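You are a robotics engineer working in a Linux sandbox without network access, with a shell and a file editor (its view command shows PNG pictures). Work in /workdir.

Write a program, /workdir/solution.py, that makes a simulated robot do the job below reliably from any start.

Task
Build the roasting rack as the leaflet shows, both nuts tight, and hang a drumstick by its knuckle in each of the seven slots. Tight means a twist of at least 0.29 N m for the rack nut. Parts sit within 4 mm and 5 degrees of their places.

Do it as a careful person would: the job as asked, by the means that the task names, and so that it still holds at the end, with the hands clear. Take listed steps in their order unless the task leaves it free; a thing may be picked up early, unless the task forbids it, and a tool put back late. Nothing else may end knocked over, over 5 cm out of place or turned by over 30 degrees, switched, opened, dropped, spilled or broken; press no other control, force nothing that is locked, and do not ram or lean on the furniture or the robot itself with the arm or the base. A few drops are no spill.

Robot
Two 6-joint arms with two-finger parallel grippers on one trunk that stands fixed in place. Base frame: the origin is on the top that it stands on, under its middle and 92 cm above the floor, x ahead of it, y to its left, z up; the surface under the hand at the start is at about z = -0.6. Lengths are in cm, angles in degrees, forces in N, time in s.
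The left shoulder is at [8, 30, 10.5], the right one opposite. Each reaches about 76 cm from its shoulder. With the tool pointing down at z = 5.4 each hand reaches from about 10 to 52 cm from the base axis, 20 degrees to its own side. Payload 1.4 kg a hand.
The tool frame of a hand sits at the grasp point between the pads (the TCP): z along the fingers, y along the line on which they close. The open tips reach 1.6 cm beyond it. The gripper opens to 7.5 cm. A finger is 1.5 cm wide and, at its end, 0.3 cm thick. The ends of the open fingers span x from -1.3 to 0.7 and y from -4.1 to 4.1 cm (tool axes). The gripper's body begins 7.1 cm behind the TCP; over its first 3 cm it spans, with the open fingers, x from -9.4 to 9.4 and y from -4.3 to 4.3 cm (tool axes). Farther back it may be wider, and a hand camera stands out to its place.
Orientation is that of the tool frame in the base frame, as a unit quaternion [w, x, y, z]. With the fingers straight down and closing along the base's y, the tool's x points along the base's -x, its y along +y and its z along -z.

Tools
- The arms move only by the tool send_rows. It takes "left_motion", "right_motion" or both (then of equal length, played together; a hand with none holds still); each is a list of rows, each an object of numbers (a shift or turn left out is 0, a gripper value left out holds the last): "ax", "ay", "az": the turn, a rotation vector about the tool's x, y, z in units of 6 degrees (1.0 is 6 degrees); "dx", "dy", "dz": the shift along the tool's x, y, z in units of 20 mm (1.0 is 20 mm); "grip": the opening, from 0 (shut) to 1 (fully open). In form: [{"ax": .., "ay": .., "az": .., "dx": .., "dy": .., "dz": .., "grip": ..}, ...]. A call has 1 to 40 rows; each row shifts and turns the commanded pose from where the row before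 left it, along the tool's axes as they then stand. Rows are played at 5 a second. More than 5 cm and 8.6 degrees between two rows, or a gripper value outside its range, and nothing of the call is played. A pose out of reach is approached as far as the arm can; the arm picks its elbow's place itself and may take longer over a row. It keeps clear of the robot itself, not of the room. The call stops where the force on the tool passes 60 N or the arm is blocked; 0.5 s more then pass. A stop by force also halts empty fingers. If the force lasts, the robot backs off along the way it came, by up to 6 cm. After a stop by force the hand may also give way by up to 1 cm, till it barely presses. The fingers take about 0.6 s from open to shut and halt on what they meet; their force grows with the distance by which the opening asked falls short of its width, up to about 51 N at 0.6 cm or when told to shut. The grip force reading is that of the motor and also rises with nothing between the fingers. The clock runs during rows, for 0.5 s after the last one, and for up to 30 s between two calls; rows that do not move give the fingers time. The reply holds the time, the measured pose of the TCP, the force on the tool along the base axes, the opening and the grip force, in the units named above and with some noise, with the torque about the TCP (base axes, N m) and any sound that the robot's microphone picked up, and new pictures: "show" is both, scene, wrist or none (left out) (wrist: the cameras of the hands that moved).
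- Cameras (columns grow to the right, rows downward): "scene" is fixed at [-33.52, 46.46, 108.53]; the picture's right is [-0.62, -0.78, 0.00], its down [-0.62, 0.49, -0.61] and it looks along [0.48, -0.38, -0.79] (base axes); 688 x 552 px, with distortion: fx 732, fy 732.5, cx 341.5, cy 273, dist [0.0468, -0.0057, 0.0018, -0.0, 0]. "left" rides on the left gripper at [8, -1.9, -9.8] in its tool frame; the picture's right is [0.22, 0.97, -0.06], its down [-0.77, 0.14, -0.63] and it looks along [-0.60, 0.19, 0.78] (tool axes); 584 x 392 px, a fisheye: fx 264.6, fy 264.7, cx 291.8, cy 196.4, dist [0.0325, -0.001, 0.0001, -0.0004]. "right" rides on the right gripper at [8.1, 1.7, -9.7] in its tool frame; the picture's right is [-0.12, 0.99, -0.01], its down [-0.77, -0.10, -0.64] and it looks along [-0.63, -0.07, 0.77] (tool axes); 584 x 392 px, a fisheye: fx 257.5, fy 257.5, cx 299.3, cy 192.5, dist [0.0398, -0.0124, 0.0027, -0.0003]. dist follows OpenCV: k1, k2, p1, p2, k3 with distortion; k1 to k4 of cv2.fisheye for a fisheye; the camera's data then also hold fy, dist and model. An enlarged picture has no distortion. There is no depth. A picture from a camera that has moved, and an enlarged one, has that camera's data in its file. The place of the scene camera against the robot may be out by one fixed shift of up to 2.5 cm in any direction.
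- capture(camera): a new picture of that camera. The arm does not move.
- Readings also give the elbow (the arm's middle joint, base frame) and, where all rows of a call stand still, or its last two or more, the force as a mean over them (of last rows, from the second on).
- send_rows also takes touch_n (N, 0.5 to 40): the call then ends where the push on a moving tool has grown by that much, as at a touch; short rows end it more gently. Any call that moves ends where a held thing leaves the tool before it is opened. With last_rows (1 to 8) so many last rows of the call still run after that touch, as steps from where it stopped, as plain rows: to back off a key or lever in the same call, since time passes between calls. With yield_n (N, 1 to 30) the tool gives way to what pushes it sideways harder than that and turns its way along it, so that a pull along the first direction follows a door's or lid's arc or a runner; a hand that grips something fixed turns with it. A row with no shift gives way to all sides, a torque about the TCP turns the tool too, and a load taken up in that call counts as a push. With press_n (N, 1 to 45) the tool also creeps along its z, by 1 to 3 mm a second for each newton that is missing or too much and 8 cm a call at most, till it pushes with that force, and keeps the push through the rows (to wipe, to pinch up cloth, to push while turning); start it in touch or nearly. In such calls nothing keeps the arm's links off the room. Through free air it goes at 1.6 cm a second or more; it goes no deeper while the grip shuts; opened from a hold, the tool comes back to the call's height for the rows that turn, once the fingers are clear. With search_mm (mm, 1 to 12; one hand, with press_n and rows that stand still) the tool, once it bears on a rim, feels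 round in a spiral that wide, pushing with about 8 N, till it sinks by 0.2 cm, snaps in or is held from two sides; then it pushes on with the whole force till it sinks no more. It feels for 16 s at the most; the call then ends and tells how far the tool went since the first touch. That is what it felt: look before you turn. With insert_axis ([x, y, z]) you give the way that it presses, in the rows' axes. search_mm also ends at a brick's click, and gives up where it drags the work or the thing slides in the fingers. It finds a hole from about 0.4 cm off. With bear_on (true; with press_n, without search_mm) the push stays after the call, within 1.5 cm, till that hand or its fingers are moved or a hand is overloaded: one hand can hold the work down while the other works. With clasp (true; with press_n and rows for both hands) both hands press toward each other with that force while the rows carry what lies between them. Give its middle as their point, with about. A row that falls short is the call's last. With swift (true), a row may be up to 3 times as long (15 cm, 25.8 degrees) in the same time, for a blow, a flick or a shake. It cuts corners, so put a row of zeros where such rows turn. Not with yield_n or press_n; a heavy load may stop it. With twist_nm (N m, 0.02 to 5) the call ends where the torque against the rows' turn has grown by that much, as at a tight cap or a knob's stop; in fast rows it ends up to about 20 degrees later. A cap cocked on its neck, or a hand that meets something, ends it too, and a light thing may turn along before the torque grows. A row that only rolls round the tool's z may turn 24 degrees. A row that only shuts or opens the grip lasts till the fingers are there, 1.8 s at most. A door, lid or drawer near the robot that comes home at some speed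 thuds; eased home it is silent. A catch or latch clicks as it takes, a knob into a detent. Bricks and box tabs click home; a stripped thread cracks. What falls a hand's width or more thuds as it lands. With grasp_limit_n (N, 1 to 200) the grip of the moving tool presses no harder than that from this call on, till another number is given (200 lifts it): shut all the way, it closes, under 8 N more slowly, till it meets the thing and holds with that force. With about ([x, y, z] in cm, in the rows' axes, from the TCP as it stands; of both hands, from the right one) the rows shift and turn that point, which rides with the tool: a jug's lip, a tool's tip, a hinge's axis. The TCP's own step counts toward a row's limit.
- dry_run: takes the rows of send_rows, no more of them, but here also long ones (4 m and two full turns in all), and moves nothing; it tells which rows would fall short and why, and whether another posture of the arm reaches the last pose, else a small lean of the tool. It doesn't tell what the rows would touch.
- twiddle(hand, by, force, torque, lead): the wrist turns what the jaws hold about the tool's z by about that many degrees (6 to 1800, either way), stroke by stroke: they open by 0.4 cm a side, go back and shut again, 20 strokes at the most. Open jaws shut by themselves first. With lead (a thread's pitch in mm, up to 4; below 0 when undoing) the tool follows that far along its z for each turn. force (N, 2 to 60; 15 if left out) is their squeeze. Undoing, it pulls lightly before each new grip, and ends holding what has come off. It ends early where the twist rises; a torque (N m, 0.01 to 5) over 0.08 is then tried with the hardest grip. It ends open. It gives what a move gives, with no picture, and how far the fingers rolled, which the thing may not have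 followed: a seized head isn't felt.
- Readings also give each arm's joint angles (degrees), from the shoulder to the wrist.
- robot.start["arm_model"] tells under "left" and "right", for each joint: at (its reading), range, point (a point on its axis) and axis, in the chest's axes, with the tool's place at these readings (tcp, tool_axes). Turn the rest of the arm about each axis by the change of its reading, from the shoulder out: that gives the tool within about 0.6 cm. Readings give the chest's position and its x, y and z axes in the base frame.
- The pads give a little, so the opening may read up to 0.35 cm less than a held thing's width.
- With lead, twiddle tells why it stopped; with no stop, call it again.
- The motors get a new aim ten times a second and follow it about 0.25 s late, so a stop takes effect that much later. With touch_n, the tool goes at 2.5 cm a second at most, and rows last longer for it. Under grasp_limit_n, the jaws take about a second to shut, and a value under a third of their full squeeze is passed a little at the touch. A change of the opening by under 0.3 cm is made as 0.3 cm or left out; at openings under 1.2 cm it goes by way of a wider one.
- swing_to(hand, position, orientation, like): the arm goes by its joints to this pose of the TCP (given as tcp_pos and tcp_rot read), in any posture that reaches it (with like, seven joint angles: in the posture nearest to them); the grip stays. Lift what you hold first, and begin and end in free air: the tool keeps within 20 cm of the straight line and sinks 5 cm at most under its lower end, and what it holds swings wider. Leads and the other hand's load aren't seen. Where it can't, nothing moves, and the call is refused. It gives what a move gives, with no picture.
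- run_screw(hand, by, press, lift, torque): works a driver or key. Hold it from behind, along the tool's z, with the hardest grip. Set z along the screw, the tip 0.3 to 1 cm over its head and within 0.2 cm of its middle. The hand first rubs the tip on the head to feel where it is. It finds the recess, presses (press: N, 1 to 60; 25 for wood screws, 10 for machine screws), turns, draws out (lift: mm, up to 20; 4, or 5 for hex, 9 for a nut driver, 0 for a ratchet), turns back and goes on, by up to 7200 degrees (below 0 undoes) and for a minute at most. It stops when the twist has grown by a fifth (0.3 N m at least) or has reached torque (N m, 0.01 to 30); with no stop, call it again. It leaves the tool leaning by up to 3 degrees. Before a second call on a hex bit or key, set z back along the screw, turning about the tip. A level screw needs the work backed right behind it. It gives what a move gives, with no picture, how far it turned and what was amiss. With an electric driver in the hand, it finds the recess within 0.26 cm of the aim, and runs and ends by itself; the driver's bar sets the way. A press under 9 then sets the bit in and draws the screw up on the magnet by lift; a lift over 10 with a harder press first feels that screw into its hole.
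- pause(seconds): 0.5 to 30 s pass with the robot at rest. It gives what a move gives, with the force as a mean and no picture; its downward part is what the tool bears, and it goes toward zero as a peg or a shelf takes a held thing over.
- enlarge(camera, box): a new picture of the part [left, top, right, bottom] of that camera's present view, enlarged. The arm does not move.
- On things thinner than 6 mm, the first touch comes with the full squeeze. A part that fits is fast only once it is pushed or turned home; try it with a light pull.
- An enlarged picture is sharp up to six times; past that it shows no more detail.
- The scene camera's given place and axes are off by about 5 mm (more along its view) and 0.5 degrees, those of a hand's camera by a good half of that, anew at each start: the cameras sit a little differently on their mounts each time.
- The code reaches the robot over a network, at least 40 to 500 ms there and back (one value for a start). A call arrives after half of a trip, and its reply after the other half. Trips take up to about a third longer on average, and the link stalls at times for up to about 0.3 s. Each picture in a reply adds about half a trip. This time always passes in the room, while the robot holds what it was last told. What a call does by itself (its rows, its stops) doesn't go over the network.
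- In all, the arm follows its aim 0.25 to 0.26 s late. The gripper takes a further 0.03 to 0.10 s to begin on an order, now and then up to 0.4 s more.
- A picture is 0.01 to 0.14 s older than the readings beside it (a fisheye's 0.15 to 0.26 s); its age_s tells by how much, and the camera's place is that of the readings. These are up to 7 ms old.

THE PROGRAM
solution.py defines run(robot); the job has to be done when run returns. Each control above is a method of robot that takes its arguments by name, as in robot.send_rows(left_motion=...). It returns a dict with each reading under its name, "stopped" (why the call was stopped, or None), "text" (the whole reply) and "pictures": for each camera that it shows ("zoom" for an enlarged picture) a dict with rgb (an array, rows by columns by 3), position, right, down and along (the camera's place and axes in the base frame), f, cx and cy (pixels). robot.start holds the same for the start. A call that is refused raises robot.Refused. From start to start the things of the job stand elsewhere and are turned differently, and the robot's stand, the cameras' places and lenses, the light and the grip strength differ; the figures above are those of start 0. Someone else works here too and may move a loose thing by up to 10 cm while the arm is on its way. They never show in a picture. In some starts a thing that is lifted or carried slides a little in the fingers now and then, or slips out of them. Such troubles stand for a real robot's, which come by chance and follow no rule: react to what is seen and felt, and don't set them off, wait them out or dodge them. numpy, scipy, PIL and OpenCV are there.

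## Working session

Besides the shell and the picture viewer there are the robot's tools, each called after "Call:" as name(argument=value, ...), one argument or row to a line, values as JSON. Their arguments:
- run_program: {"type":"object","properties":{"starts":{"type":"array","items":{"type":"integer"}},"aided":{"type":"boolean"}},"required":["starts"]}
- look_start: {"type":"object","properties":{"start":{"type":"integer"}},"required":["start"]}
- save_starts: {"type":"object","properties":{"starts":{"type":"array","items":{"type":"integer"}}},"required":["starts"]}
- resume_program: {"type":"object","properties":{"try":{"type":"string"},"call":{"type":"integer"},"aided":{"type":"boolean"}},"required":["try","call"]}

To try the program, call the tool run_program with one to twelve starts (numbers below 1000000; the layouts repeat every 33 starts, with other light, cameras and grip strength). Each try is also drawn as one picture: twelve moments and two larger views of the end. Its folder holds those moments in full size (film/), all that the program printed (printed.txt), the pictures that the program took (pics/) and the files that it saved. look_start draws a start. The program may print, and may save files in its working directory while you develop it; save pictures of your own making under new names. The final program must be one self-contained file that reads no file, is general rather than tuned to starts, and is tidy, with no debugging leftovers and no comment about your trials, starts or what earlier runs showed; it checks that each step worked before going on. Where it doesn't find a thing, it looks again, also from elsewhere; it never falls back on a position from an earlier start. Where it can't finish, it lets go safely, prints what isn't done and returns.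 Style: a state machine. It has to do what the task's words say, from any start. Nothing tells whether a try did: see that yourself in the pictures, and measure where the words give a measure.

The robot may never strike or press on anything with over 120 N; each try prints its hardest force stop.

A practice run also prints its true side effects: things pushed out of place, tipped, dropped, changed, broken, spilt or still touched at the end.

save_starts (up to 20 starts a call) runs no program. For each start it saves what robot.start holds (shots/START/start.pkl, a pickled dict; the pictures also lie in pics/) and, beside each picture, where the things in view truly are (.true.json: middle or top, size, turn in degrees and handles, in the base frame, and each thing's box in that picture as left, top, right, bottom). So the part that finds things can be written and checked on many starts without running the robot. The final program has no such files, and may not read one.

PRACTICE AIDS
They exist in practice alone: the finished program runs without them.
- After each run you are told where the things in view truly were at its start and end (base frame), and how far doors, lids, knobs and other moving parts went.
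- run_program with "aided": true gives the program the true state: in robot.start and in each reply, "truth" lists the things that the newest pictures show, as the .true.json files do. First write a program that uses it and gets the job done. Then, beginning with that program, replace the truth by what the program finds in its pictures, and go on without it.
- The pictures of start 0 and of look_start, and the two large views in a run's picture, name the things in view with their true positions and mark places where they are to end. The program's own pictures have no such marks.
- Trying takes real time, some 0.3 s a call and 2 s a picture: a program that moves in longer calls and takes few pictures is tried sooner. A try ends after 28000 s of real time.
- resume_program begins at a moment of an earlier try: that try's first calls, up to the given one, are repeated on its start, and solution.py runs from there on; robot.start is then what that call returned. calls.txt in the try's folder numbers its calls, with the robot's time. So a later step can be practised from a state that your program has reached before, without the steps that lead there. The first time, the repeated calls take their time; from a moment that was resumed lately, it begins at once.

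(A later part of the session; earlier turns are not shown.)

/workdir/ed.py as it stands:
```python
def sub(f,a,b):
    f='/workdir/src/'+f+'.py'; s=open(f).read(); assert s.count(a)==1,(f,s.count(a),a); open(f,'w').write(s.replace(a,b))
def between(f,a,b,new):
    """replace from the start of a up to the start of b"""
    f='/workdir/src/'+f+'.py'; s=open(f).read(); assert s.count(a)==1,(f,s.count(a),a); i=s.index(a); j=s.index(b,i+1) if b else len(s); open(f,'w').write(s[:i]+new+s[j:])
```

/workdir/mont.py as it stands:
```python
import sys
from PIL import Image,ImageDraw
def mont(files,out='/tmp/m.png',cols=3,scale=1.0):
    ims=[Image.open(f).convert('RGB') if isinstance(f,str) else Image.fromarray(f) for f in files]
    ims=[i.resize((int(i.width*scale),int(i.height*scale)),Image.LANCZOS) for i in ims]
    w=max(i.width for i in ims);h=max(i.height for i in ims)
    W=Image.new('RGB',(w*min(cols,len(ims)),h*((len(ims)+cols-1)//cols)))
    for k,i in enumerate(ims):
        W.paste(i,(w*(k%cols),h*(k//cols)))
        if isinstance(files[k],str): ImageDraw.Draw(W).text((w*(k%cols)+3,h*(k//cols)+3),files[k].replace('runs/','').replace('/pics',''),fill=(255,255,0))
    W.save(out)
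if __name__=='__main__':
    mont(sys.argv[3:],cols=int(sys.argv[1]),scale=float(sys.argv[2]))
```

Call:
run_program(
  starts=[10,1,2,4,6,7],
)

```text
start 10: the program ran to its end; ended at 1613 s after 1156 calls; force stops 0; side effects: none; picture: runs/023_start10/film.png
truly, at the start (base frame, cm): drip tray middle [25.1, -3.5, 1.3], turned -90.0 degrees; rack post middle [38.7, 6.2, 7.6], turned 91.0 degrees; rack post middle [38.9, -15.1, 7.6], turned 91.0 degrees; slotted rail middle [46.0, -4.2, 1.9], turned 91.0 degrees; chicken drumstick middle [27.0, 20.5, 2.2], turned -21.0 degrees; chicken drumstick middle [34.9, 21.5, 2.2], turned 7.0 degrees; chicken drumstick middle [41.3, 20.3, 2.2], turned -4.0 degrees; chicken drumstick middle [27.0, -27.2, 2.2], turned 45.0 degrees; chicken drumstick middle [34.2, -29.3, 2.2], turned 2.0 degrees; chicken drumstick middle [38.9, -30.0, 2.2], turned 178.0 degrees; chicken drumstick middle [45.5, -29.2, 2.2], turned -146.0 degrees; rack nut middle [40.7, 2.1, 1.4], turned 140.0 degrees; rack nut middle [40.5, -11.8, 1.4], turned 63.0 degrees; long chicken board middle [36.0, -30.0, 0.2], turned -92.0 degrees; short chicken board middle [33.8, 21.7, 0.3], turned -92.0 degrees; kettle switch middle [38.4, 40.5, 3.7], turned to 0.0 degrees (shut 0.0, open 14.0)
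truly, at the end (base frame, cm): drip tray middle [26.5, -5.4, 1.3], turned -96.0 degrees; rack post middle [27.7, 5.9, 7.2], turned -7.0 degrees; rack post middle [25.4, -16.6, 7.4], turned 84.0 degrees; slotted rail middle [26.6, -5.3, 13.0], turned -96.0 degrees; chicken drumstick middle [27.0, 20.5, 2.2], turned -21.0 degrees; chicken drumstick middle [23.1, 4.8, 5.6], turned 75.0 degrees; chicken drumstick middle [41.3, 20.3, 2.2], turned -4.0 degrees; chicken drumstick middle [27.0, -27.2, 2.2], turned 45.0 degrees; chicken drumstick middle [34.2, -29.3, 2.2], turned 2.0 degrees; chicken drumstick middle [38.9, -30.0, 2.2], turned 178.0 degrees; chicken drumstick middle [45.5, -29.2, 2.2], turned -146.0 degrees; rack nut middle [25.4, -16.5, 14.0], turned -66.0 degrees; rack nut middle [27.7, 6.0, 13.8], turned -83.0 degrees; kettle lid middle [48.3, 45.3, 21.3], turned to -0.0 degrees (shut 0.0, open 82.0); kettle switch middle [38.4, 40.5, 3.7], turned to 0.0 degrees (shut 0.0, open 14.0); long chicken board middle [36.0, -30.0, 0.2], turned -92.0 degrees
truly, parts that move: kettle switch turns from 0 (shut) to 14 (open) degrees: 0 at the start, 0 to 0 on the way, 0 at the end; kettle lid turns from 0 (shut) to 82 (open) degrees: -0 at the start, -0 to -0 on the way, -0 at the end; front left burner knob turns from 0 (shut) to 180 (open) degrees: 0 at the start, 0 to 0 on the way, 0 at the end
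fit_nut: the nut is not where it was
recover: the arm fell short
recover: the arm fell short
recover: the arm fell short
recover: the arm fell short
recover: the arm fell short
recover: the arm fell short
hang_drumstick: the drumstick is not where it was
Not done: 7 of 7 drumstick(s), 1 of 2 nut(s)

start 1: the program ran to its end; ended at 424 s after 238 calls; force stops 0; side effects: none; picture: runs/023_start1/film.png
truly, at the start (base frame, cm): drip tray middle [22.8, -11.0, 0.7], turned -89.0 degrees; rack post middle [34.3, -5.2, 7.0], turned 111.0 degrees; rack post middle [37.2, -21.6, 7.0], turned 96.0 degrees; slotted rail middle [43.5, -11.1, 1.3], turned -89.0 degrees; chicken drumstick middle [19.9, 10.4, 1.6], turned -159.0 degrees; chicken drumstick middle [27.0, 11.2, 1.6], turned 168.0 degrees; chicken drumstick middle [35.1, 10.1, 1.6], turned -2.0 degrees; chicken drumstick middle [21.3, -37.0, 1.6], turned 4.0 degrees; chicken drumstick middle [28.2, -36.6, 1.6], turned 4.0 degrees; chicken drumstick middle [35.1, -36.1, 1.6], turned 4.0 degrees; chicken drumstick middle [42.0, -35.7, 1.6], turned 4.0 degrees; rack nut middle [34.5, -8.9, 0.8], turned 44.0 degrees; rack nut middle [33.4, -19.9, 0.1], turned -100.0 degrees; kettle switch middle [31.3, 31.4, 3.1], turned to 0.0 degrees (shut 0.0, open 14.0); kettle middle [40.9, 34.2, 10.6], turned -88.0 degrees; long chicken board middle [31.6, -36.4, -0.4], turned -86.0 degrees
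truly, at the end (base frame, cm): drip tray middle [22.8, -10.9, 0.7], turned -89.0 degrees; rack post middle [29.9, -26.7, -0.2], turned -86.0 degrees; rack post middle [22.6, 0.4, 6.7], turned -179.0 degrees; slotted rail middle [43.5, -11.1, 1.3], turned -89.0 degrees; chicken drumstick middle [19.9, 10.4, 1.6], turned -159.0 degrees; chicken drumstick middle [27.0, 11.2, 1.6], turned 168.0 degrees; chicken drumstick middle [35.1, 10.1, 1.6], turned -2.0 degrees; chicken drumstick middle [21.3, -37.0, 1.6], turned 4.0 degrees; chicken drumstick middle [28.2, -36.6, 1.6], turned 4.0 degrees; chicken drumstick middle [35.1, -36.1, 1.6], turned 4.0 degrees; chicken drumstick middle [42.0, -35.7, 1.6], turned 4.0 degrees; rack nut middle [34.5, -8.9, 0.8], turned 44.0 degrees; rack nut middle [33.4, -19.9, 0.1], turned -100.0 degrees; rack parts board middle [40.4, -12.2, 0.6], turned -77.0 degrees; long chicken board middle [31.6, -36.5, -0.4], turned -86.0 degrees; roasting rack leaflet middle [61.8, -12.2, 12.2], turned -77.0 degrees
truly, parts that move: kettle switch turns from 0 (shut) to 14 (open) degrees: 0 at the start, 0 to 0 on the way, 0 at the end; kettle lid turns from 0 (shut) to 82 (open) degrees: -0 at the start, -0 to -0 on the way, -0 at the end
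stand_post: the post is not where it was
stand_post: no hand can move the post
stand_post: no hand can move the post
stand_post: no hand can move the post
stand_post: no hand can move the post
stand_post: no hand can move the post
stand_post: no hand can move the post
stand_post: no hand can move the post
stand_post: no hand can move the post
stand_post: no hand can move the post
CUT

start 2: the program ran to its end; ended at 1439 s after 902 calls; force stops 0; side effects: the hand isn't clear of roast nut; picture: runs/023_start2/film.png
truly, at the start (base frame, cm): drip tray middle [18.0, -15.3, 1.3], turned -84.0 degrees; rack post middle [32.5, -1.7, 7.9], turned 9.0 degrees; rack post middle [35.9, -23.8, 7.9], turned 99.0 degrees; slotted rail middle [42.0, -11.7, 2.0], turned -87.0 degrees; chicken drumstick middle [14.9, 9.1, 2.2], turned -174.0 degrees; chicken drumstick middle [21.8, 9.9, 2.2], turned -174.0 degrees; chicken drumstick middle [28.7, 10.7, 2.2], turned -174.0 degrees; chicken drumstick middle [21.1, -43.1, 2.2], turned 1.0 degrees; chicken drumstick middle [28.0, -43.0, 2.2], turned 1.0 degrees; chicken drumstick middle [34.8, -43.0, 2.2], turned 1.0 degrees; chicken drumstick middle [41.6, -43.1, 2.0], turned 1.0 degrees; rack nut middle [32.1, -7.1, 1.5], turned 119.0 degrees; rack nut middle [34.1, -20.6, 1.5], turned -119.0 degrees; kettle lid middle [36.5, 35.8, 21.3], turned to -0.0 degrees (shut 0.0, open 82.0); kettle switch middle [26.0, 32.4, 3.7], turned to 0.0 degrees (shut 0.0, open 14.0); kettle middle [35.9, 33.0, 11.2], turned -100.0 degrees
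truly, at the end (base frame, cm): drip tray middle [21.1, -7.7, 2.0], turned -31.0 degrees; rack post middle [10.5, -2.2, 8.0], turned 60.0 degrees; rack post middle [30.8, -14.2, 8.4], turned 149.0 degrees; slotted rail middle [20.3, -8.7, 14.2], turned -31.0 degrees; chicken drumstick middle [9.6, -6.1, 2.4], turned 52.0 degrees; chicken drumstick middle [52.4, -10.1, 1.5], turned -158.0 degrees; chicken drumstick middle [50.2, -16.1, 2.0], turned -41.0 degrees; chicken drumstick middle [21.1, -43.1, 2.2], turned 1.0 degrees; chicken drumstick middle [0.3, -7.5, 1.5], turned 84.0 degrees; chicken drumstick middle [4.2, -12.2, 1.5], turned 109.0 degrees; chicken drumstick middle [41.6, -43.1, 2.0], turned 1.0 degrees; rack nut middle [10.0, -2.8, 14.9], turned -28.0 degrees; rack nut middle [30.4, -14.7, 15.3], turned 16.0 degrees; long chicken board middle [31.3, -41.3, 0.2], turned -68.0 degrees; short chicken board middle [21.7, 10.0, 0.2], turned -83.0 degrees; rack parts board middle [37.5, -10.8, 1.2], turned -79.0 degrees
truly, parts that move: kettle lid turns from 0 (shut) to 82 (open) degrees: -0 at the start, -0 to -0 on the way, -0 at the end; kettle switch turns from 0 (shut) to 14 (open) degrees: 0 at the start, 0 to 0 on the way, 0 at the end; front left burner knob turns from 0 (shut) to 180 (open) degrees: 0 at the start, 0 to 0 on the way, 0 at the end
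lay_rail: the rail has moved
fit_nut: the nut has moved
hang_drumstick: the arm fell short
hang_drumstick: the drumstick is not in the fingers as it should be
hang_drumstick: the drumstick is not in the fingers as it should be
hang_drumstick: stopped in row 25 (left hand): the held thing left the tool; the commanded pose is now the measured one
hang_drumstick: the rail is not where it was
check: stopped in row 14 (left hand): the held thing left the tool; the commanded pose is now the measured one
hang_drumstick: the drumstick is not where it was
hang_drumstick: the drumstick is not where it was
CUT

start 4: the program ran to its end; ended at 1339 s after 849 calls; force stops 0; side effects: none; picture: runs/023_start4/film.png
truly, at the start (base frame, cm): drip tray middle [24.7, -3.7, 0.8], turned -96.0 degrees; rack post middle [38.2, 8.1, 7.4], turned 88.0 degrees; rack post middle [37.6, -14.5, 7.4], turned -90.0 degrees; slotted rail middle [45.7, -3.1, 1.4], turned 78.0 degrees; chicken drumstick middle [26.7, 23.7, 1.8], turned -10.0 degrees; chicken drumstick middle [34.4, 22.1, 1.8], turned -2.0 degrees; chicken drumstick middle [43.1, 19.6, 1.8], turned -1.0 degrees; chicken drumstick middle [22.4, -27.2, 1.7], turned -179.0 degrees; chicken drumstick middle [28.6, -28.6, 1.7], turned 10.0 degrees; chicken drumstick middle [35.3, -29.5, 1.7], turned 14.0 degrees; chicken drumstick middle [45.0, -28.6, 1.7], turned 175.0 degrees; rack nut middle [40.1, 3.4, 0.9], turned 6.0 degrees; rack nut middle [38.7, -8.9, 0.9], turned -128.0 degrees; kettle switch middle [42.2, 39.2, 3.1], turned to 0.0 degrees (shut 0.0, open 14.0); long chicken board middle [33.0, -28.5, -0.3], turned -90.0 degrees; short chicken board middle [34.1, 21.0, -0.3], turned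 -97.0 degrees
truly, at the end (base frame, cm): drip tray middle [24.8, -3.7, 0.8], turned -96.0 degrees; rack post middle [26.0, 8.0, 7.0], turned -7.0 degrees; rack post middle [23.3, -15.4, 7.0], turned -96.0 degrees; slotted rail middle [24.5, -3.7, 13.1], turned -96.0 degrees; chicken drumstick middle [26.2, 1.9, 8.8], turned 84.0 degrees; chicken drumstick middle [25.6, -3.8, 8.8], turned 84.0 degrees; chicken drumstick middle [23.7, 5.1, 8.7], turned 69.0 degrees; chicken drumstick middle [22.9, -0.7, 8.7], turned 86.0 degrees; chicken drumstick middle [22.3, -6.3, 8.7], turned 99.0 degrees; chicken drumstick middle [25.0, -9.5, 8.8], turned 84.0 degrees; chicken drumstick middle [21.7, -12.0, 8.6], turned 70.0 degrees; rack nut middle [25.8, 8.0, 14.0], turned -46.0 degrees; rack nut middle [23.2, -15.4, 14.0], turned -167.0 degrees; long chicken board middle [33.0, -28.5, -0.3], turned -90.0 degrees; kettle lid middle [52.5, 43.1, 20.8], turned to -0.0 degrees (shut 0.0, open 82.0); short chicken board middle [34.1, 21.0, -0.3], turned -97.0 degrees
truly, parts that move: kettle switch turns from 0 (shut) to 14 (open) degrees: 0 at the start, 0 to 0 on the way, 0 at the end; kettle lid turns from 0 (shut) to 82 (open) degrees: -0 at the start, -0 to -0 on the way, -0 at the end; front left burner knob turns from 0 (shut) to 180 (open) degrees: 0 at the start, 0 to 0 on the way, 0 at the end; top left unit drawer slides from 0 (shut) to 475 (open) mm: 0 at the start, 0 to 0 on the way, 0 at the end; back left burner knob turns from 0 (shut) to 180 (open) degrees: 0 at the start, 0 to 0 on the way, 0 at the end
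fit_nut: the nut does not get tight
Done: the rack is built and loaded.

start 6: the program ran to its end; ended at 1724 s after 1126 calls; force stops 0; side effects: none; picture: runs/023_start6/film.png
truly, at the start (base frame, cm): drip tray middle [23.8, -8.2, 1.3], turned -79.0 degrees; rack post middle [44.4, 4.1, 7.8], turned 86.0 degrees; rack post middle [37.4, -16.0, 7.8], turned 76.0 degrees; slotted rail middle [47.7, -6.9, 2.0], turned 71.0 degrees; chicken drumstick middle [21.5, 16.0, 2.3], turned 10.0 degrees; chicken drumstick middle [29.4, 16.3, 2.3], turned 6.0 degrees; chicken drumstick middle [36.5, 19.4, 2.3], turned 159.0 degrees; chicken drumstick middle [26.1, -39.9, 2.3], turned -164.0 degrees; chicken drumstick middle [33.2, -36.1, 2.3], turned 26.0 degrees; chicken drumstick middle [39.4, -34.7, 2.3], turned -168.0 degrees; chicken drumstick middle [46.6, -30.0, 2.3], turned 50.0 degrees; rack nut middle [39.6, -4.5, 1.5], turned -15.0 degrees; rack nut middle [37.3, -11.6, 1.5], turned 56.0 degrees; long chicken board middle [37.3, -35.5, 0.3], turned -67.0 degrees; short chicken board middle [28.8, 16.3, 0.3], turned -77.0 degrees; kettle switch middle [32.3, 36.2, 3.7], turned to 0.0 degrees (shut 0.0, open 14.0)
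truly, at the end (base frame, cm): drip tray middle [24.0, -8.1, 1.3], turned -80.0 degrees; rack post middle [25.8, -19.5, 7.5], turned 10.0 degrees; rack post middle [21.8, 3.3, 7.5], turned 100.0 degrees; slotted rail middle [23.6, -8.2, 13.3], turned -80.0 degrees; chicken drumstick middle [24.3, -2.5, 9.1], turned 87.0 degrees; chicken drumstick middle [22.3, -11.3, 9.0], turned -65.0 degrees; chicken drumstick middle [25.3, -8.0, 9.1], turned 85.0 degrees; chicken drumstick middle [12.2, -23.1, 1.5], turned 165.0 degrees; chicken drumstick middle [20.2, -0.3, 9.0], turned 111.0 degrees; chicken drumstick middle [23.0, -16.8, 9.0], turned 81.0 degrees; chicken drumstick middle [20.9, -5.8, 9.0], turned 137.0 degrees; rack nut middle [25.6, -19.6, 14.3], turned -90.0 degrees; rack nut middle [21.6, 3.2, 14.3], turned 131.0 degrees; long chicken board middle [37.3, -35.5, 0.3], turned -67.0 degrees; front left burner knob middle [31.5, -55.2, 0.7], turned to 0.0 degrees (shut 0.0, open 180.0); top left unit drawer middle [18.6, -26.9, -13.6], slid to 0.0 (shut 0.0, open 47.5)
truly, parts that move: kettle switch turns from 0 (shut) to 14 (open) degrees: 0 at the start, 0 to 0 on the way, 0 at the end; kettle lid turns from 0 (shut) to 82 (open) degrees: -0 at the start, -0 to -0 on the way, -0 at the end; top left unit drawer slides from 0 (shut) to 475 (open) mm: 0 at the start, 0 to 0 on the way, 0 at the end; front left burner knob turns from 0 (shut) to 180 (open) degrees: 0 at the start, 0 to 0 on the way, 0 at the end
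fit_nut: the nut does not go in
fit_nut: the nut does not go in
hang_drumstick: the drumstick is not where it was
hang_drumstick: no hand can move the drumstick
hang_drumstick: no hand can move the drumstick
hang_drumstick: no hand can move the drumstick
hang_drumstick: no hand can move the drumstick
hang_drumstick: no hand can move the drumstick
hang_drumstick: no hand can move the drumstick
hang_drumstick: no hand can move the drumstick
CUT

start 7: the program ran to its end; ended at 1301 s after 740 calls; force stops 0; side effects: drumstick is still touched; picture: runs/023_start7/film.png
truly, at the start (base frame, cm): drip tray middle [21.5, -11.8, 1.2], turned -90.0 degrees; rack post middle [33.7, 0.8, 8.5], turned -91.0 degrees; rack post middle [33.9, -23.7, 8.5], turned 0.0 degrees; slotted rail middle [42.5, -11.7, 1.9], turned 79.0 degrees; chicken drumstick middle [18.6, 13.2, 2.2], turned -175.0 degrees; chicken drumstick middle [25.8, 13.8, 2.2], turned -175.0 degrees; chicken drumstick middle [33.1, 14.4, 2.2], turned -175.0 degrees; chicken drumstick middle [19.3, -37.6, 2.2], turned 0.0 degrees; chicken drumstick middle [26.1, -37.6, 2.2], turned 0.0 degrees; chicken drumstick middle [32.9, -37.6, 2.2], turned 0.0 degrees; chicken drumstick middle [39.7, -37.6, 2.2], turned 0.0 degrees; rack nut middle [33.5, -3.3, 1.4], turned 50.0 degrees; rack nut middle [35.2, -16.3, 1.4], turned 75.0 degrees; long chicken board middle [29.5, -37.7, 0.0], turned -90.0 degrees; kettle middle [38.6, 35.6, 11.0], turned -88.0 degrees; kettle lid middle [38.5, 38.4, 21.1], turned to -0.0 degrees (shut 0.0, open 82.0)
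truly, at the end (base frame, cm): drip tray middle [21.6, -11.7, 1.2], turned -90.0 degrees; rack post middle [21.6, -24.7, 8.1], turned -90.0 degrees; rack post middle [21.5, 1.2, 8.1], turned 90.0 degrees; slotted rail middle [21.5, -11.7, 14.6], turned -90.0 degrees; chicken drumstick middle [18.6, 13.2, 2.2], turned -175.0 degrees; chicken drumstick middle [25.8, 13.8, 2.2], turned -175.0 degrees; chicken drumstick middle [33.1, 14.4, 2.2], turned -175.0 degrees; chicken drumstick middle [19.0, -8.6, 9.8], turned 105.0 degrees; chicken drumstick middle [19.5, -2.5, 9.9], turned 118.0 degrees; chicken drumstick middle [19.7, -14.8, 9.8], turned 105.0 degrees; chicken drumstick middle [44.3, -42.9, 13.8], turned -152.0 degrees; rack nut middle [21.5, -24.7, 15.7], turned -173.0 degrees; rack nut middle [21.4, 1.2, 15.7], turned -68.0 degrees; kettle lid middle [38.5, 38.4, 21.1], turned to -0.0 degrees (shut 0.0, open 82.0); long chicken board middle [29.5, -37.7, 0.0], turned -90.0 degrees; kettle middle [38.6, 35.6, 11.0], turned -88.0 degrees
truly, parts that move: kettle lid turns from 0 (shut) to 82 (open) degrees: -0 at the start, -0 to -0 on the way, -0 at the end; kettle switch turns from 0 (shut) to 14 (open) degrees: 0 at the start, 0 to 0 on the way, 0 at the end; top left unit drawer slides from 0 (shut) to 475 (open) mm: 0 at the start, 0 to 0 on the way, 0 at the end; front left burner knob turns from 0 (shut) to 180 (open) degrees: 0 at the start, 0 to 0 on the way, 0 at the end
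hang_drumstick: there is no free way
hang_drumstick: there is no free way
hang_drumstick: the drumstick is not where it was
hang_drumstick: there is no free way
hang_drumstick: the drumstick is not in the fingers as it should be
hang_drumstick: the drumstick is not where it was
hang_drumstick: there is no free way
hang_drumstick: there is no free way
hang_drumstick: the drumstick is not where it was
hang_drumstick: there is no free way
CUT
```

```bash
cd /workdir; pkill -f "while true; do echo" ; awk '{print $1,$4,$9}' /tmp/mem.log | awk 'NR%25==1' | head -20; sort -k4 -n /tmp/mem.log | tail -1; cat > lg.sh <<'E'
#!/bin/bash
# lg.sh run from to [pattern to drop]
awk -v a=$2 -v b=$3 '{n=substr($1,2)+0; if(n>=a&&n<=b)print}' /workdir/runs/$1/out.txt | grep -v -E "${4:-cand|STATE choose| time }" | sed -e 's/  */ /g' -e 's/\[ /[/g' -e 's/ \]/]/g' -e 's/ sag .*//' | cut -c1-170
E
chmod +x lg.sh; for s in 10 1 2 4 6 7; do grep time runs/023_start$s/out.txt | tail -1; done; ./lg.sh 023_start1 60 135
```

```text
bash: setsid: 
bash: line 275: setsid: command not found
[1155] time None 2217
[238] time 424.10 548
[902] time 1438.90 1807
[848] time None 1717
[1126] time None 2225
[740] time 1300.60 1666
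[60] adopt post [34.43 -5.98 0.72] [-0. 0. 1.] 0.48 0.81
[60] adopt post [37.06 -22.5 0.71] [-0. 0. 1.] 0.48 0.76
[60] adopt nut [34.57 -9.7 0.6] [-0. 0. 1.] 0.58 0.86
[60] adopt nut [33.22 -20.61 -0.07] [-0. 0. 1.] 0.50 0.87
[60] STATE stand_post
[60] fetch post [37.06 -22.5 0.71] right 1.00 z [0.17 0.02 -0.98]
[64] fit1 post [37.1 -22.49 0.71] d [0.04 0.02 -0.] [-0.04 0.01 -2.42] sup 0.97 0.58 128 L
[68] miss [0.04 0. -0.] [-0.7 -0.3 -0.5]
[69] open -0.07
[73] fit2 post [22.89 -1.09 4.77] d [0.03 0.01 0.] [-0.26 0.27 -0.01] sup 0.87 0.59 100 LL
[73] fit3 tray [22.88 -11.5 0.] d [0.03 0.01 0.] [0. 0. -0.01] sup 1.00 0.64 21 LL
[80] fit4 post [22.83 -0.22 2.85] d [0.02 0.02 0.01] [-0.02 0.49 0.] sup 0.87 0.57 99 LL
[80] fit5 tray [22.84 -11.49 0.] d [-0.04 0.01 -0.] [-0. -0. 0.] sup 1.00 0.70 25 LL
[80] above [0.06 -0.09 0.04]
[86] fit6 post [22.71 -0.28 2.99] d [0.07 -0.01 0.02] [-0.28 1.18 0.06] sup 0.89 0.60 99 LL
[86] fit7 tray [22.85 -11.48 0.] d [0. 0.01 0.] [-0. 0. 0.01] sup 1.00 0.68 25 LL
[86] above [-0.06 -0.15 0.18]
[92] fit8 post [22.72 -0.26 3.01] d [0.05 0.01 0.03] [0.11 1.31 0.02] sup 0.90 0.58 101 LL
[92] fit9 tray [22.88 -11.47 0.] d [0.03 0.02 0.] [0. -0. -0.01] sup 1.00 0.63 21 LL
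[92] above [-0.09 -0.15 0.2]
[93] below [0.02 -0.04 -0.22] [1.1 1.5 4.6]
[100] fit10 post [22.76 -0.22 2.86] d [0.03 -0.02 0.01] [-0.62 0.09 0.1] sup 0.84 0.52 102 LL
[100] fit11 tray [22.86 -11.49 0.] d [-0.02 -0.02 -0.] [0. 0. 0.] sup 1.00 0.71 24 LL
[100] above [-0.03 -0.08 0.04]
[101] below [-0.01 0.04 -0.23] [-0.5 0.1 3.1]
[105] fit12 post [22.74 -0.27 2.95] d [0.05 0.02 0.01] [-0.68 0.59 0.12] sup 0.81 0.52 101 LL
[105] fit13 tray [22.85 -11.49 -0.] d [-0.01 -0. -0.] [0. 0. -0.] sup 1.00 0.72 24 LL
[105] above [-0.04 -0.13 0.14]
[108] fit14 post [23.03 0.69 3.18] d [-0.22 -0.03 -0.09] [1.43 -3.57 -0.33] sup 0.91 0.62 94 LL
[108] fit15 tray [22.86 -11.47 -0.] d [0.01 0.02 -0.] [-0. 0. -0.] sup 1.00 0.73 32 LL
[108] above [0.24 0.81 0.36]
[114] fit16 post [22.83 -0.02 3.06] d [0.02 -0.02 -0.01] [0.06 0.16 -0.03] sup 0.88 0.61 99 LL
[114] fit17 tray [22.85 -11.48 -0.] d [-0.01 -0.01 -0.] [0. 0. -0.] sup 1.00 0.71 30 LL
[114] above [0.06 0.11 0.24]
[115] below [0.04 0.01 -1.18] [0.6 1.7 0.1]
[116] home [0.01 -0.04 -0.26] [0.6 2.4 8.6]
[121] fit18 standing post [22.75 -0.2 0.39] d [-0.03 -0.07 -0.03] [0.11 0.01 -0.27] sup 0.94 0.63 97 L
[121] STATE stand_post
[121] fetch post [34.43 -5.98 0.72] right 0.97 z [0.32 0.12 -0.94]
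[125] fit19 post [34.55 -5.94 0.72] d [0.12 0.06 0.] [-0.1 -0.01 -2.43] sup 0.94 0.58 127 L
[128] miss [-0.02 0.04 -0.03] [-0.5 -0.5 -1.1]
[129] open -0.09
[133] fit20 post [23.27 -22.43 4.89] d [0. -0. 0.23] [0.94 0.2 1.85] sup 0.94 0.54 93 LL
[133] fit21 tray [22.92 -11.48 -0.] d [0.07 0. -0.] [0. 0. -0.01] sup 0.97 0.62 40 LL
```

```bash
cd /workdir && ./lg.sh 023_start1 134 240 'cand|STATE choose| time | tray' | head -60
```

```text
[140] fit22 post [23.04 -22.93 3.02] d [-0. 0.01 0.01] [0.12 0.1 0.05] sup 0.90 0.53 96 LL
[140] above [0.1 -0.06 0.2]
[144] fit24 post [23.02 -22.9 3.09] d [0.01 -0. 0.01] [-0.03 0.11 0.05] sup 0.89 0.54 96 LL
[144] above [0.01 -0.02 0.28]
[145] below [-0.09 -0.06 -0.2] [-0.7 -0.8 9.6]
[149] fit26 post [22.94 -22.94 2.86] d [-0.02 -0. 0.] [0.03 -0.39 0.07] sup 0.84 0.52 96 LL
[149] above [0.07 -0.07 0.05]
[150] below [-0.06 -0.01 -0.38] [-0.2 0.1 6.9]
[154] fit28 post [22.94 -22.83 2.91] d [0.02 -0.05 0.13] [0.43 -0.22 1.65] sup 0.94 0.56 97 LL
[154] above [0.01 0.04 0.1]
[155] below [-0.03 -0.02 -0.47] [-0.1 0.5 6.1]
[162] fit30 post [22.94 -22.87 3.03] d [-0. 0.01 0.01] [-0.02 0.05 0.08] sup 0.92 0.59 97 LL
[162] above [0. -0. 0.21]
[163] below [-0.01 0.03 -0.46] [0.7 0.3 4.8]
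[170] fit32 post [22.93 -22.9 3.03] d [0. -0.01 0.01] [0.03 0.04 0.05] sup 0.95 0.55 97 LL
[170] above [0. -0.04 0.21]
[171] below [-0.02 -0.03 -0.47] [0.2 0.2 5.6]
[177] fit34 post [23.04 -22.76 2.93] d [-0.02 0.02 0.01] [0.01 -0.35 0.06] sup 0.98 0.63 96 LL
[177] above [0.19 0.11 0.11]
[178] below [0.07 0.04 -0.58] [0.2 0.3 4.1]
[179] home [2.49 0.27 1.38] [-1.7 -2.4 16.6]
[184] fit36 standing post [21.83 -23.99 0.35] d [-1.02 -1.12 -0.08] [3.2 -2.52 0.55] sup 0.39 0.22 97 L
[184] TROUBLE stand_post the post is not where it was
[184] STATE recover
[184] STATE check
[196] fit38 standing post [23.53 -24.58 1.05] d [1.09 -0.82 0.58] [-4.64 2.61 -1.39] sup 0.38 0.23 302 LLLLL
[196] seen post None [12.1 -0. 0.45]
[196] fit39 standing post [22.81 -0.14 0.52] d [0.03 0.07 0.13] [0.12 -0.12 0.17] sup 0.80 0.52 331 LLLLL
[196] seen post -12.10 [-12.12 0.02 0.56]
[196] STATE search
[204] adopt post [35.31 -27.15 0.52] [-1. -0.06 -0.] 0.50 0.74
[204] STATE stand_post
[204] TROUBLE stand_post no hand can move the post
[204] STATE recover
[204] STATE search
[214] adopt post [22.6 -27.58 1.32] [1. 0.04 -0.06] 0.45 0.69
[214] STATE stand_post
[214] TROUBLE stand_post no hand can move the post
[214] STATE recover
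[214] STATE stand_post
[214] TROUBLE stand_post no hand can move the post
[214] STATE recover
[214] STATE stand_post
[214] TROUBLE stand_post no hand can move the post
[214] STATE recover
[214] STATE search
[225] adopt post [22.71 -26.43 1.21] [1. 0.05 0.] 0.41 0.62
[225] STATE stand_post
[225] TROUBLE stand_post no hand can move the post
[225] STATE recover
[225] STATE stand_post
[225] TROUBLE stand_post no hand can move the post
[225] STATE recover
[225] STATE stand_post
[225] TROUBLE stand_post no hand can move the post
[225] STATE recover
[225] STATE search
[237] adopt post [22.65 -27.71 0.52] [1. 0.06 0.] 0.50 0.78
[237] STATE stand_post
[237] TROUBLE stand_post no hand can move the post
```

```bash
cd /workdir && python - <<'E'
from PIL import Image
from mont import mont
import numpy as np
mont([np.array(Image.open('runs/023_start1/fit%03d.jpg'%n))[:,-584:] for n in (20,24,25,28,30,34)],cols=3,scale=.8)
E
```

```text
(no output)
```

View /tmp/m.png

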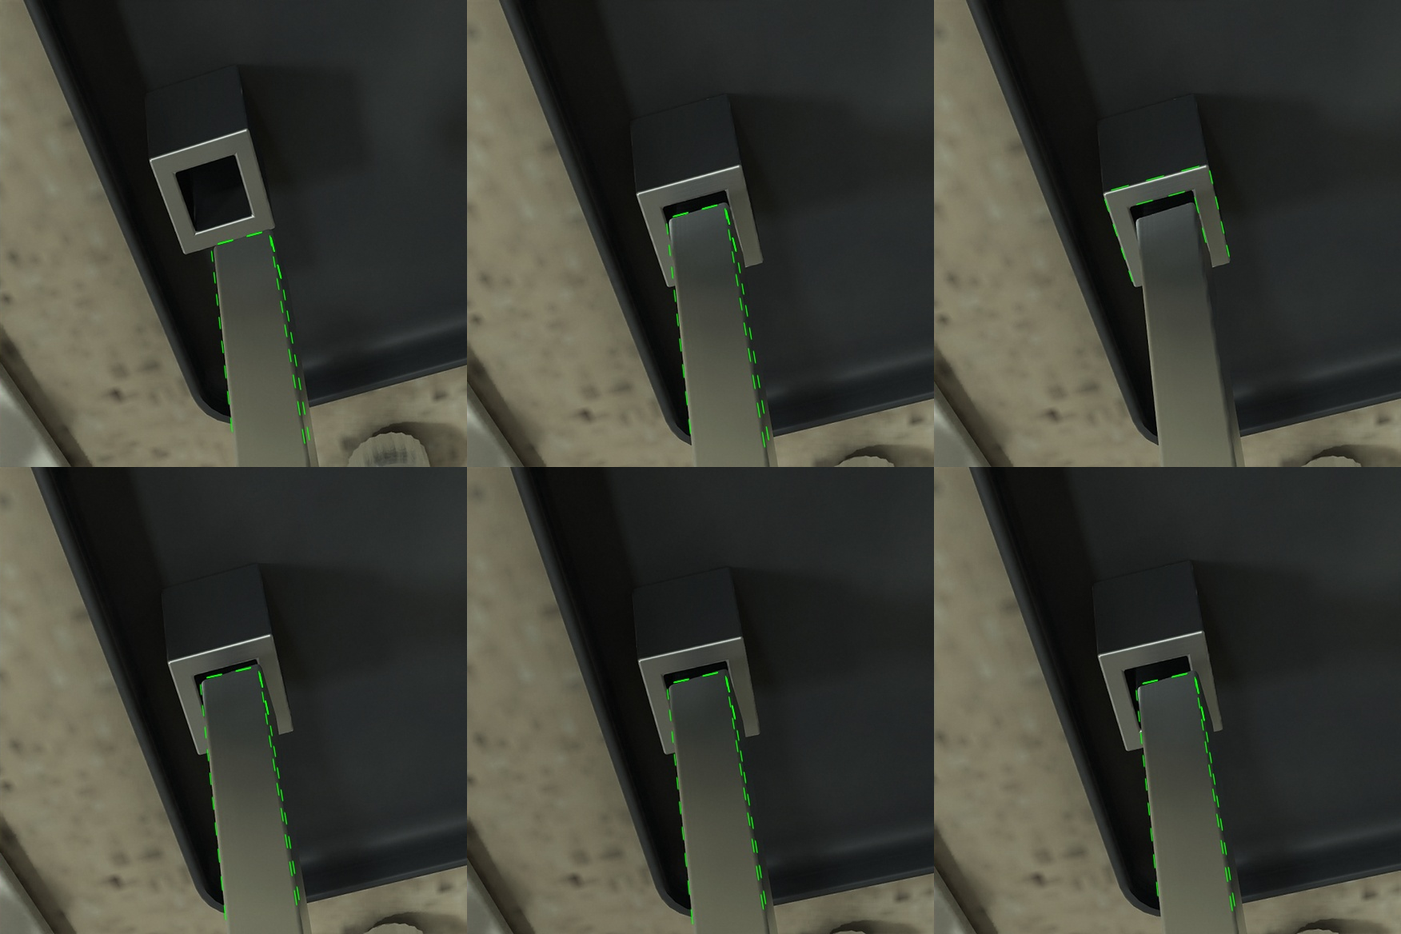

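```bash
cd /workdir && for s in 10 2 4 6 7; do echo "== $s"; grep -E "STATE (stand|lay|fit|hang)|below|home|TROUBLE" runs/023_start$s/out.txt | sed '/hang_/q' | sed -e 's/  */ /g' -e 's/\[ /[/g' -e 's/ \]/]/g' | cut -c1-100 | head -42; done
```

```text
== 10
[60] STATE stand_post
[88] below [0.18 -0.24 -0.05] [0. 0.2 8.3]
[96] below [-0.04 -0.06 -0.86] [1.5 -0.6 0.7]
[97] home [-0.02 -0. -0.12] [-0.2 0. 10.2]
[102] STATE stand_post
[127] below [-0.11 -0. -0.9] [1. 0.3 0.8]
[128] home [-0.08 -0.01 -0.01] [-0.9 0.1 11.5]
[133] STATE lay_rail
[158] STATE lay_rail
[193] below [0.01 0.02 -0.79 0. 0.02 -0.84] [-0.3 1.5 -1.2]
[194] home [0.07 0.04 -0.01 0.15 0.04 -0.03] [0. 3.1 3.2]
[199] STATE fit_nut
[225] below [-0.02 0. -0.68] [1.6 1.3 3.2]
[347] STATE fit_nut
[374] below [-0. -0.17 -0.24] [0.7 -1.9 2.8]
[382] below [0.08 -0.03 -0.23] [0.8 -1.8 2.8]
[388] below [-0.12 0.07 -0.23] [1.2 -0.9 3.6]
[395] below [-0.03 0.04 -0.26] [0.3 0. 2.8]
[401] below [0.05 0.15 -0.74] [0.5 0.5 -1.8]
[492] TROUBLE fit_nut the nut is not where it was
[494] TROUBLE recover the arm fell short
[496] TROUBLE recover the arm fell short
[498] TROUBLE recover the arm fell short
[500] TROUBLE recover the arm fell short
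[502] TROUBLE recover the arm fell short
[504] TROUBLE recover the arm fell short
[504] STATE fit_nut
[1031] STATE hang_drumstick
== 2
[60] STATE stand_post
[94] below [-0.17 0.19 -0.86] [0.2 0.7 0.6]
[95] home [-0.18 0.17 0.93] [0.2 1. 14.3]
[115] STATE stand_post
[150] below [-0.06 -0.08 -0.98] [0.8 -3.3 1.3]
[151] home [-0.07 -0.1 -0.27] [0.3 -0.7 6.6]
[156] STATE lay_rail
[161] TROUBLE lay_rail the rail has moved
[162] STATE lay_rail
[184] below [0.06 -0.08 -0.91 -0.05 -0.1 -0.85] [-0.3 0. -0.6]
[185] home [0.22 -0. -0.01 0.14 -0.01 -0.01] [0.1 0.5 4.2]
[190] STATE fit_nut
[217] below [-0.02 0.07 -0.7] [0.8 0.3 1.1]
[476] STATE fit_nut
[481] TROUBLE fit_nut the nut has moved
[482] STATE fit_nut
[509] below [0.01 0.01 -0.67] [0.5 1.9 1.]
[669] STATE hang_drumstick
== 4
[60] STATE stand_post
[88] below [0.05 -0.19 -1.02] [1.2 -1. 0.]
[89] home [0.23 0.09 -0.35] [-0.5 -1.1 8.1]
[94] STATE stand_post
[117] below [0.15 0.17 -0.05] [-0.4 0.6 9.9]
[129] below [0.03 0. -0.86] [0.7 -0.1 0.4]
[130] home [0.04 0.02 -0.14] [0.6 -0.7 9.1]
[135] STATE lay_rail
[158] STATE lay_rail
[183] below [-0.03 -0.09 -1.17 -0.06 -0.09 -1.08] [0.5 3.1 -0.2]
[184] home [0.22 -0.02 -0.06 0.17 -0.01 -0.08] [0.1 1.6 1.8]
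[189] STATE fit_nut
[213] below [-0. -0.04 -0.84] [1.3 1. 1.]
[363] STATE fit_nut
[390] below [0.05 -0.01 -0.77] [1.5 -1.8 2.2]
[588] TROUBLE fit_nut the nut does not get tight
[590] STATE fit_nut
[608] STATE hang_drumstick
== 6
[60] STATE stand_post
[92] below [0.03 -0.07 -1.] [-0.3 0.1 -0.1]
[93] home [-0.07 -0.01 -0.03] [0.6 1. 9.9]
[98] STATE stand_post
[119] below [0.06 0.02 -0.62] [0.3 -1.7 0.8]
[120] home [0.09 0.06 -0.01] [0.3 -2.1 6.9]
[125] STATE lay_rail
[146] STATE lay_rail
[179] below [0.2 0.5 -0.12 0.25 0.51 -0.68] [0.2 1.9 2.]
[184] below [0.15 0.39 -0.1 0.24 0.41 -0.66] [0.6 0.7 1.2]
[193] below [-0. -0.07 -0.92 -0.02 -0.07 -0.81] [0.7 1.2 0.9]
[194] home [0.11 -0.09 0.02 0.12 -0.09 0.01] [0.3 1.9 3.6]
[199] STATE fit_nut
[221] below [0.21 0.02 -0.2] [1.3 1. 4.6]
[229] below [0. 0.1 -0.68] [0.7 0.3 2.1]
[363] STATE fit_nut
[396] below [0.07 -0.15 0.01] [1.4 -1.6 5.]
[404] below [0.06 -0.07 -0.01] [1.2 -1.9 5.8]
[410] below [0.07 0.01 -0.02] [1.9 -2. 5.9]
[415] below [0.17 0.04 0.01] [1.6 -1.5 5.9]
[429] below [-0.06 -0.08 0.04] [0.3 -1.7 5.]
[438] below [-0. -0.26 -0.] [1.1 -1.5 4.2]
[452] below [0.15 0.04 0.] [0.8 -1.2 6.3]
[462] below [0.06 -0.14 0.04] [0.3 -0.7 5.7]
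[476] below [0.11 -0.14 0.02] [-0.2 -2.2 4.7]
[490] below [0.08 -0.07 0.05] [0.2 -0.7 5.6]
[498] below [0.18 -0.13 0.05] [0.1 -0.8 6.3]
[502] below [-0.02 -0.18 0.03] [0.1 -0.4 5.3]
[517] below [0.2 -0.06 0.06] [0.8 -2.1 5.6]
[527] below [0.04 -0.19 0.05] [1. -1.8 5.9]
[527] TROUBLE fit_nut the nut does not go in
[529] STATE fit_nut
[545] below [0.12 -0.09 0.05] [1.2 -1.1 5.3]
[552] below [0.1 -0.04 0.05] [1. -0.6 5.9]
[570] below [0.08 -0.18 0.03] [0.1 0.6 4.9]
[578] below [0.16 -0.18 0.05] [1.5 -2.3 6.8]
[584] below [0.25 -0.15 0.1] [0.7 -1.6 5.7]
[592] below [0.02 -0.14 0.06] [0.4 -1.7 6.6]
[597] below [0.12 -0.2 0.06] [-0.3 -1.5 5.9]
[607] below [0.22 -0.19 0.05] [0.8 -3.1 7.1]
[621] below [0.15 -0.12 0.06] [0.2 -1.4 6.6]
[626] below [0.1 -0.07 0.04] [0.7 -2.8 6.8]
== 7
[57] STATE stand_post
[82] below [-0.06 0.13 -0.84] [0.9 3.1 1.5]
[83] home [0.2 0.06 -0.31] [0.6 0.7 8.5]
[88] STATE stand_post
[115] below [0.03 -0.16 -0.97] [1.2 -2. 0.8]
[116] home [-0.07 -0.23 -0.26] [1.3 -0.8 5.9]
[121] STATE lay_rail
[144] STATE lay_rail
[171] below [-0.01 -0.02 -0.98 0.05 -0.03 -0.85] [1. 2.8 -0.4]
[172] home [-0.14 -0.18 -0.07 -0.06 -0.18 -0.03] [0.3 1.9 3.3]
[177] STATE fit_nut
[202] below [-0.2 -0.01 -0.71] [0.9 0.2 2.3]
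[372] STATE fit_nut
[401] below [-0.01 -0.03 -0.63] [1.7 1.9 2.2]
[511] STATE hang_drumstick
```

```bash
cd /workdir && ./lg.sh 023_start6 363 396; ./lg.sh 023_start6 529 545; ./lg.sh 023_start10 347 374;  python - <<'E'
from PIL import Image
from mont import mont
import numpy as np,re
ims=[]
for run,a,b in (('023_start6',363,396),('023_start10',347,374)):
    for l in open('runs/%s/out.txt'%run):
        m=re.match(r'\[(\d+)\]\s+fit(\d+) (stud)',l)
        if m and a<int(m[1])<b: ims.append(np.array(Image.open('runs/%s/fit%03d.jpg'%(run,int(m[2])))))
mont(ims,cols=1,scale=1)
E
```

```text
[363] STATE fit_nut
[363] fetch nut [37.66 -12.05 0.7] left 1.37 z [0.16 -0.3 -0.94]
[368] fit54 nut [37.6 -11.97 0.7] d [-0.06 0.07 -0.] [-0. -0. 0.] sup 1.00 0.60 39 L
[373] miss [0.02 0.01 0.11] [1.8 -2.6 0.]
[374] open -0.06
[375] stroke -270 -410 0.34
[378] fit55 nut [22.06 2.56 16.24] d [0.06 -0.03 0.05] [-0.06 -0.31 0.04] sup 0.59 0.32 44 LL
[381] fit56 nut [21.89 3.11 16.8] d [-0.03 0.02 -0.03] [0.04 0.71 -0.02] sup 0.88 0.49 42 LL
[381] fit57 rail [24.52 -8.44 13.52] d [0.61 -0.02 0.02] [-0. -0.07 -1.12] sup 0.81 0.51 273 LLLL
[381] fit58 stud [22.69 2.95 0.38] d [-0.07 0.07 0.08] [-0. -0. 0.] sup 0.93 0.53 80 LL
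[382] fit59 nut [21.88 3.12 16.8] d [0. 0.01 -0.01] [0.01 -0.01 -0.01] sup 0.92 0.49 25 LL
[389] fit60 nut [22.26 2.93 14.87] d [0.01 0.01 -0.] [0.03 -0.03 -0.02] sup 0.88 0.51 42 LL
[389] above [-0.27 -0.08 0.2]
[395] fit61 nut [22.61 3.04 14.94] d [0.01 0.02 -0.] [0.02 -0.08 -0.02] sup 0.88 0.50 42 LL
[395] above [0.07 0.03 0.27]
[396] below [0.07 -0.15 0.01] [1.4 -1.6 5.]
[529] STATE fit_nut
[529] stroke -270 -410 0.34
[532] fit84 nut [22.28 3. 16.53] d [0.06 -0.02 0.06] [-0.02 0.16 0.01] sup 0.80 0.41 40 LL
[535] fit85 nut [22.3 3. 16.6] d [-0.02 -0.01 -0.03] [-0.01 -0.04 0.01] sup 0.85 0.53 40 LL
[535] fit86 rail [24.39 -8.55 13.5] d [-0.27 -0.13 0.01] [0.19 0.02 0.68] sup 0.77 0.51 263 LLLL
[535] fit87 stud [22.4 2.85 0.38] d [-0.09 0.05 0.06] [0. -0. 0.] sup 0.95 0.55 80 LL
[536] fit88 nut [22.3 2.99 16.6] d [0. -0. 0.] [-0.01 -0.07 0.01] sup 0.90 0.52 20 LL
[540] fit89 nut [22.44 2.97 14.8] d [0.02 0.04 0.01] [0.03 0.08 -0.02] sup 0.88 0.50 40 LL
[540] above [0.19 0.11 0.13]
[544] fit90 nut [22.32 2.87 14.83] d [-0.03 -0.01 -0.03] [0.01 0.12 -0.] sup 0.80 0.48 40 LL
[544] above [0.07 0.01 0.16]
[545] below [0.12 -0.09 0.05] [1.2 -1.1 5.3]
[347] STATE fit_nut
[347] fetch nut [40.58 -11.88 0.56] left 1.38 z [0.12 -0.41 -0.91]
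[352] fit48 nut [40.6 -11.84 0.56] d [0.02 0.05 -0.] [-0. -0. -0.] sup 0.95 0.56 38 L
[354] miss [0.09 -0. 0.06] [3.4 -2.2 0.9]
[355] open -0.10
[356] stroke -240 -390 0.42
[359] fit49 nut [25.11 6.92 15.94] d [-0. -0.01 0.01] [-0.06 -0.33 0.02] sup 0.74 0.44 50 LL
[362] fit50 nut [25.09 7.82 16.06] d [-0.05 0.04 -0.03] [-0.06 0.02 -0.] sup 0.77 0.50 48 LL
[362] fit51 rail [25.3 -3.34 13.18] d [0.22 0.06 0.01] [-0.15 0.18 -0.69] sup 0.84 0.52 308 LLLL
[362] fit52 stud [25.25 7.74 0.43] d [-0.02 -0.04 0.07] [0. -0. 0.] sup 0.85 0.46 80 LL
[363] fit53 nut [25.1 7.83 16.05] d [-0.01 0. 0.01] [-0.06 -0.02 0.02] sup 0.85 0.52 27 LL
[370] fit54 nut [25.28 7.63 14.53] d [-0.03 0.02 0.] [-0.04 -0.09 -0.01] sup 0.78 0.54 51 LL
[370] above [-0.05 -0.19 0.24]
[373] fit55 nut [25.31 7.84 14.36] d [-0. 0.02 0.03] [-0.05 0.01 0.01] sup 0.85 0.57 48 LL
[373] above [-0.01 0.02 0.07]
[374] below [-0. -0.17 -0.24] [0.7 -1.9 2.8]
```

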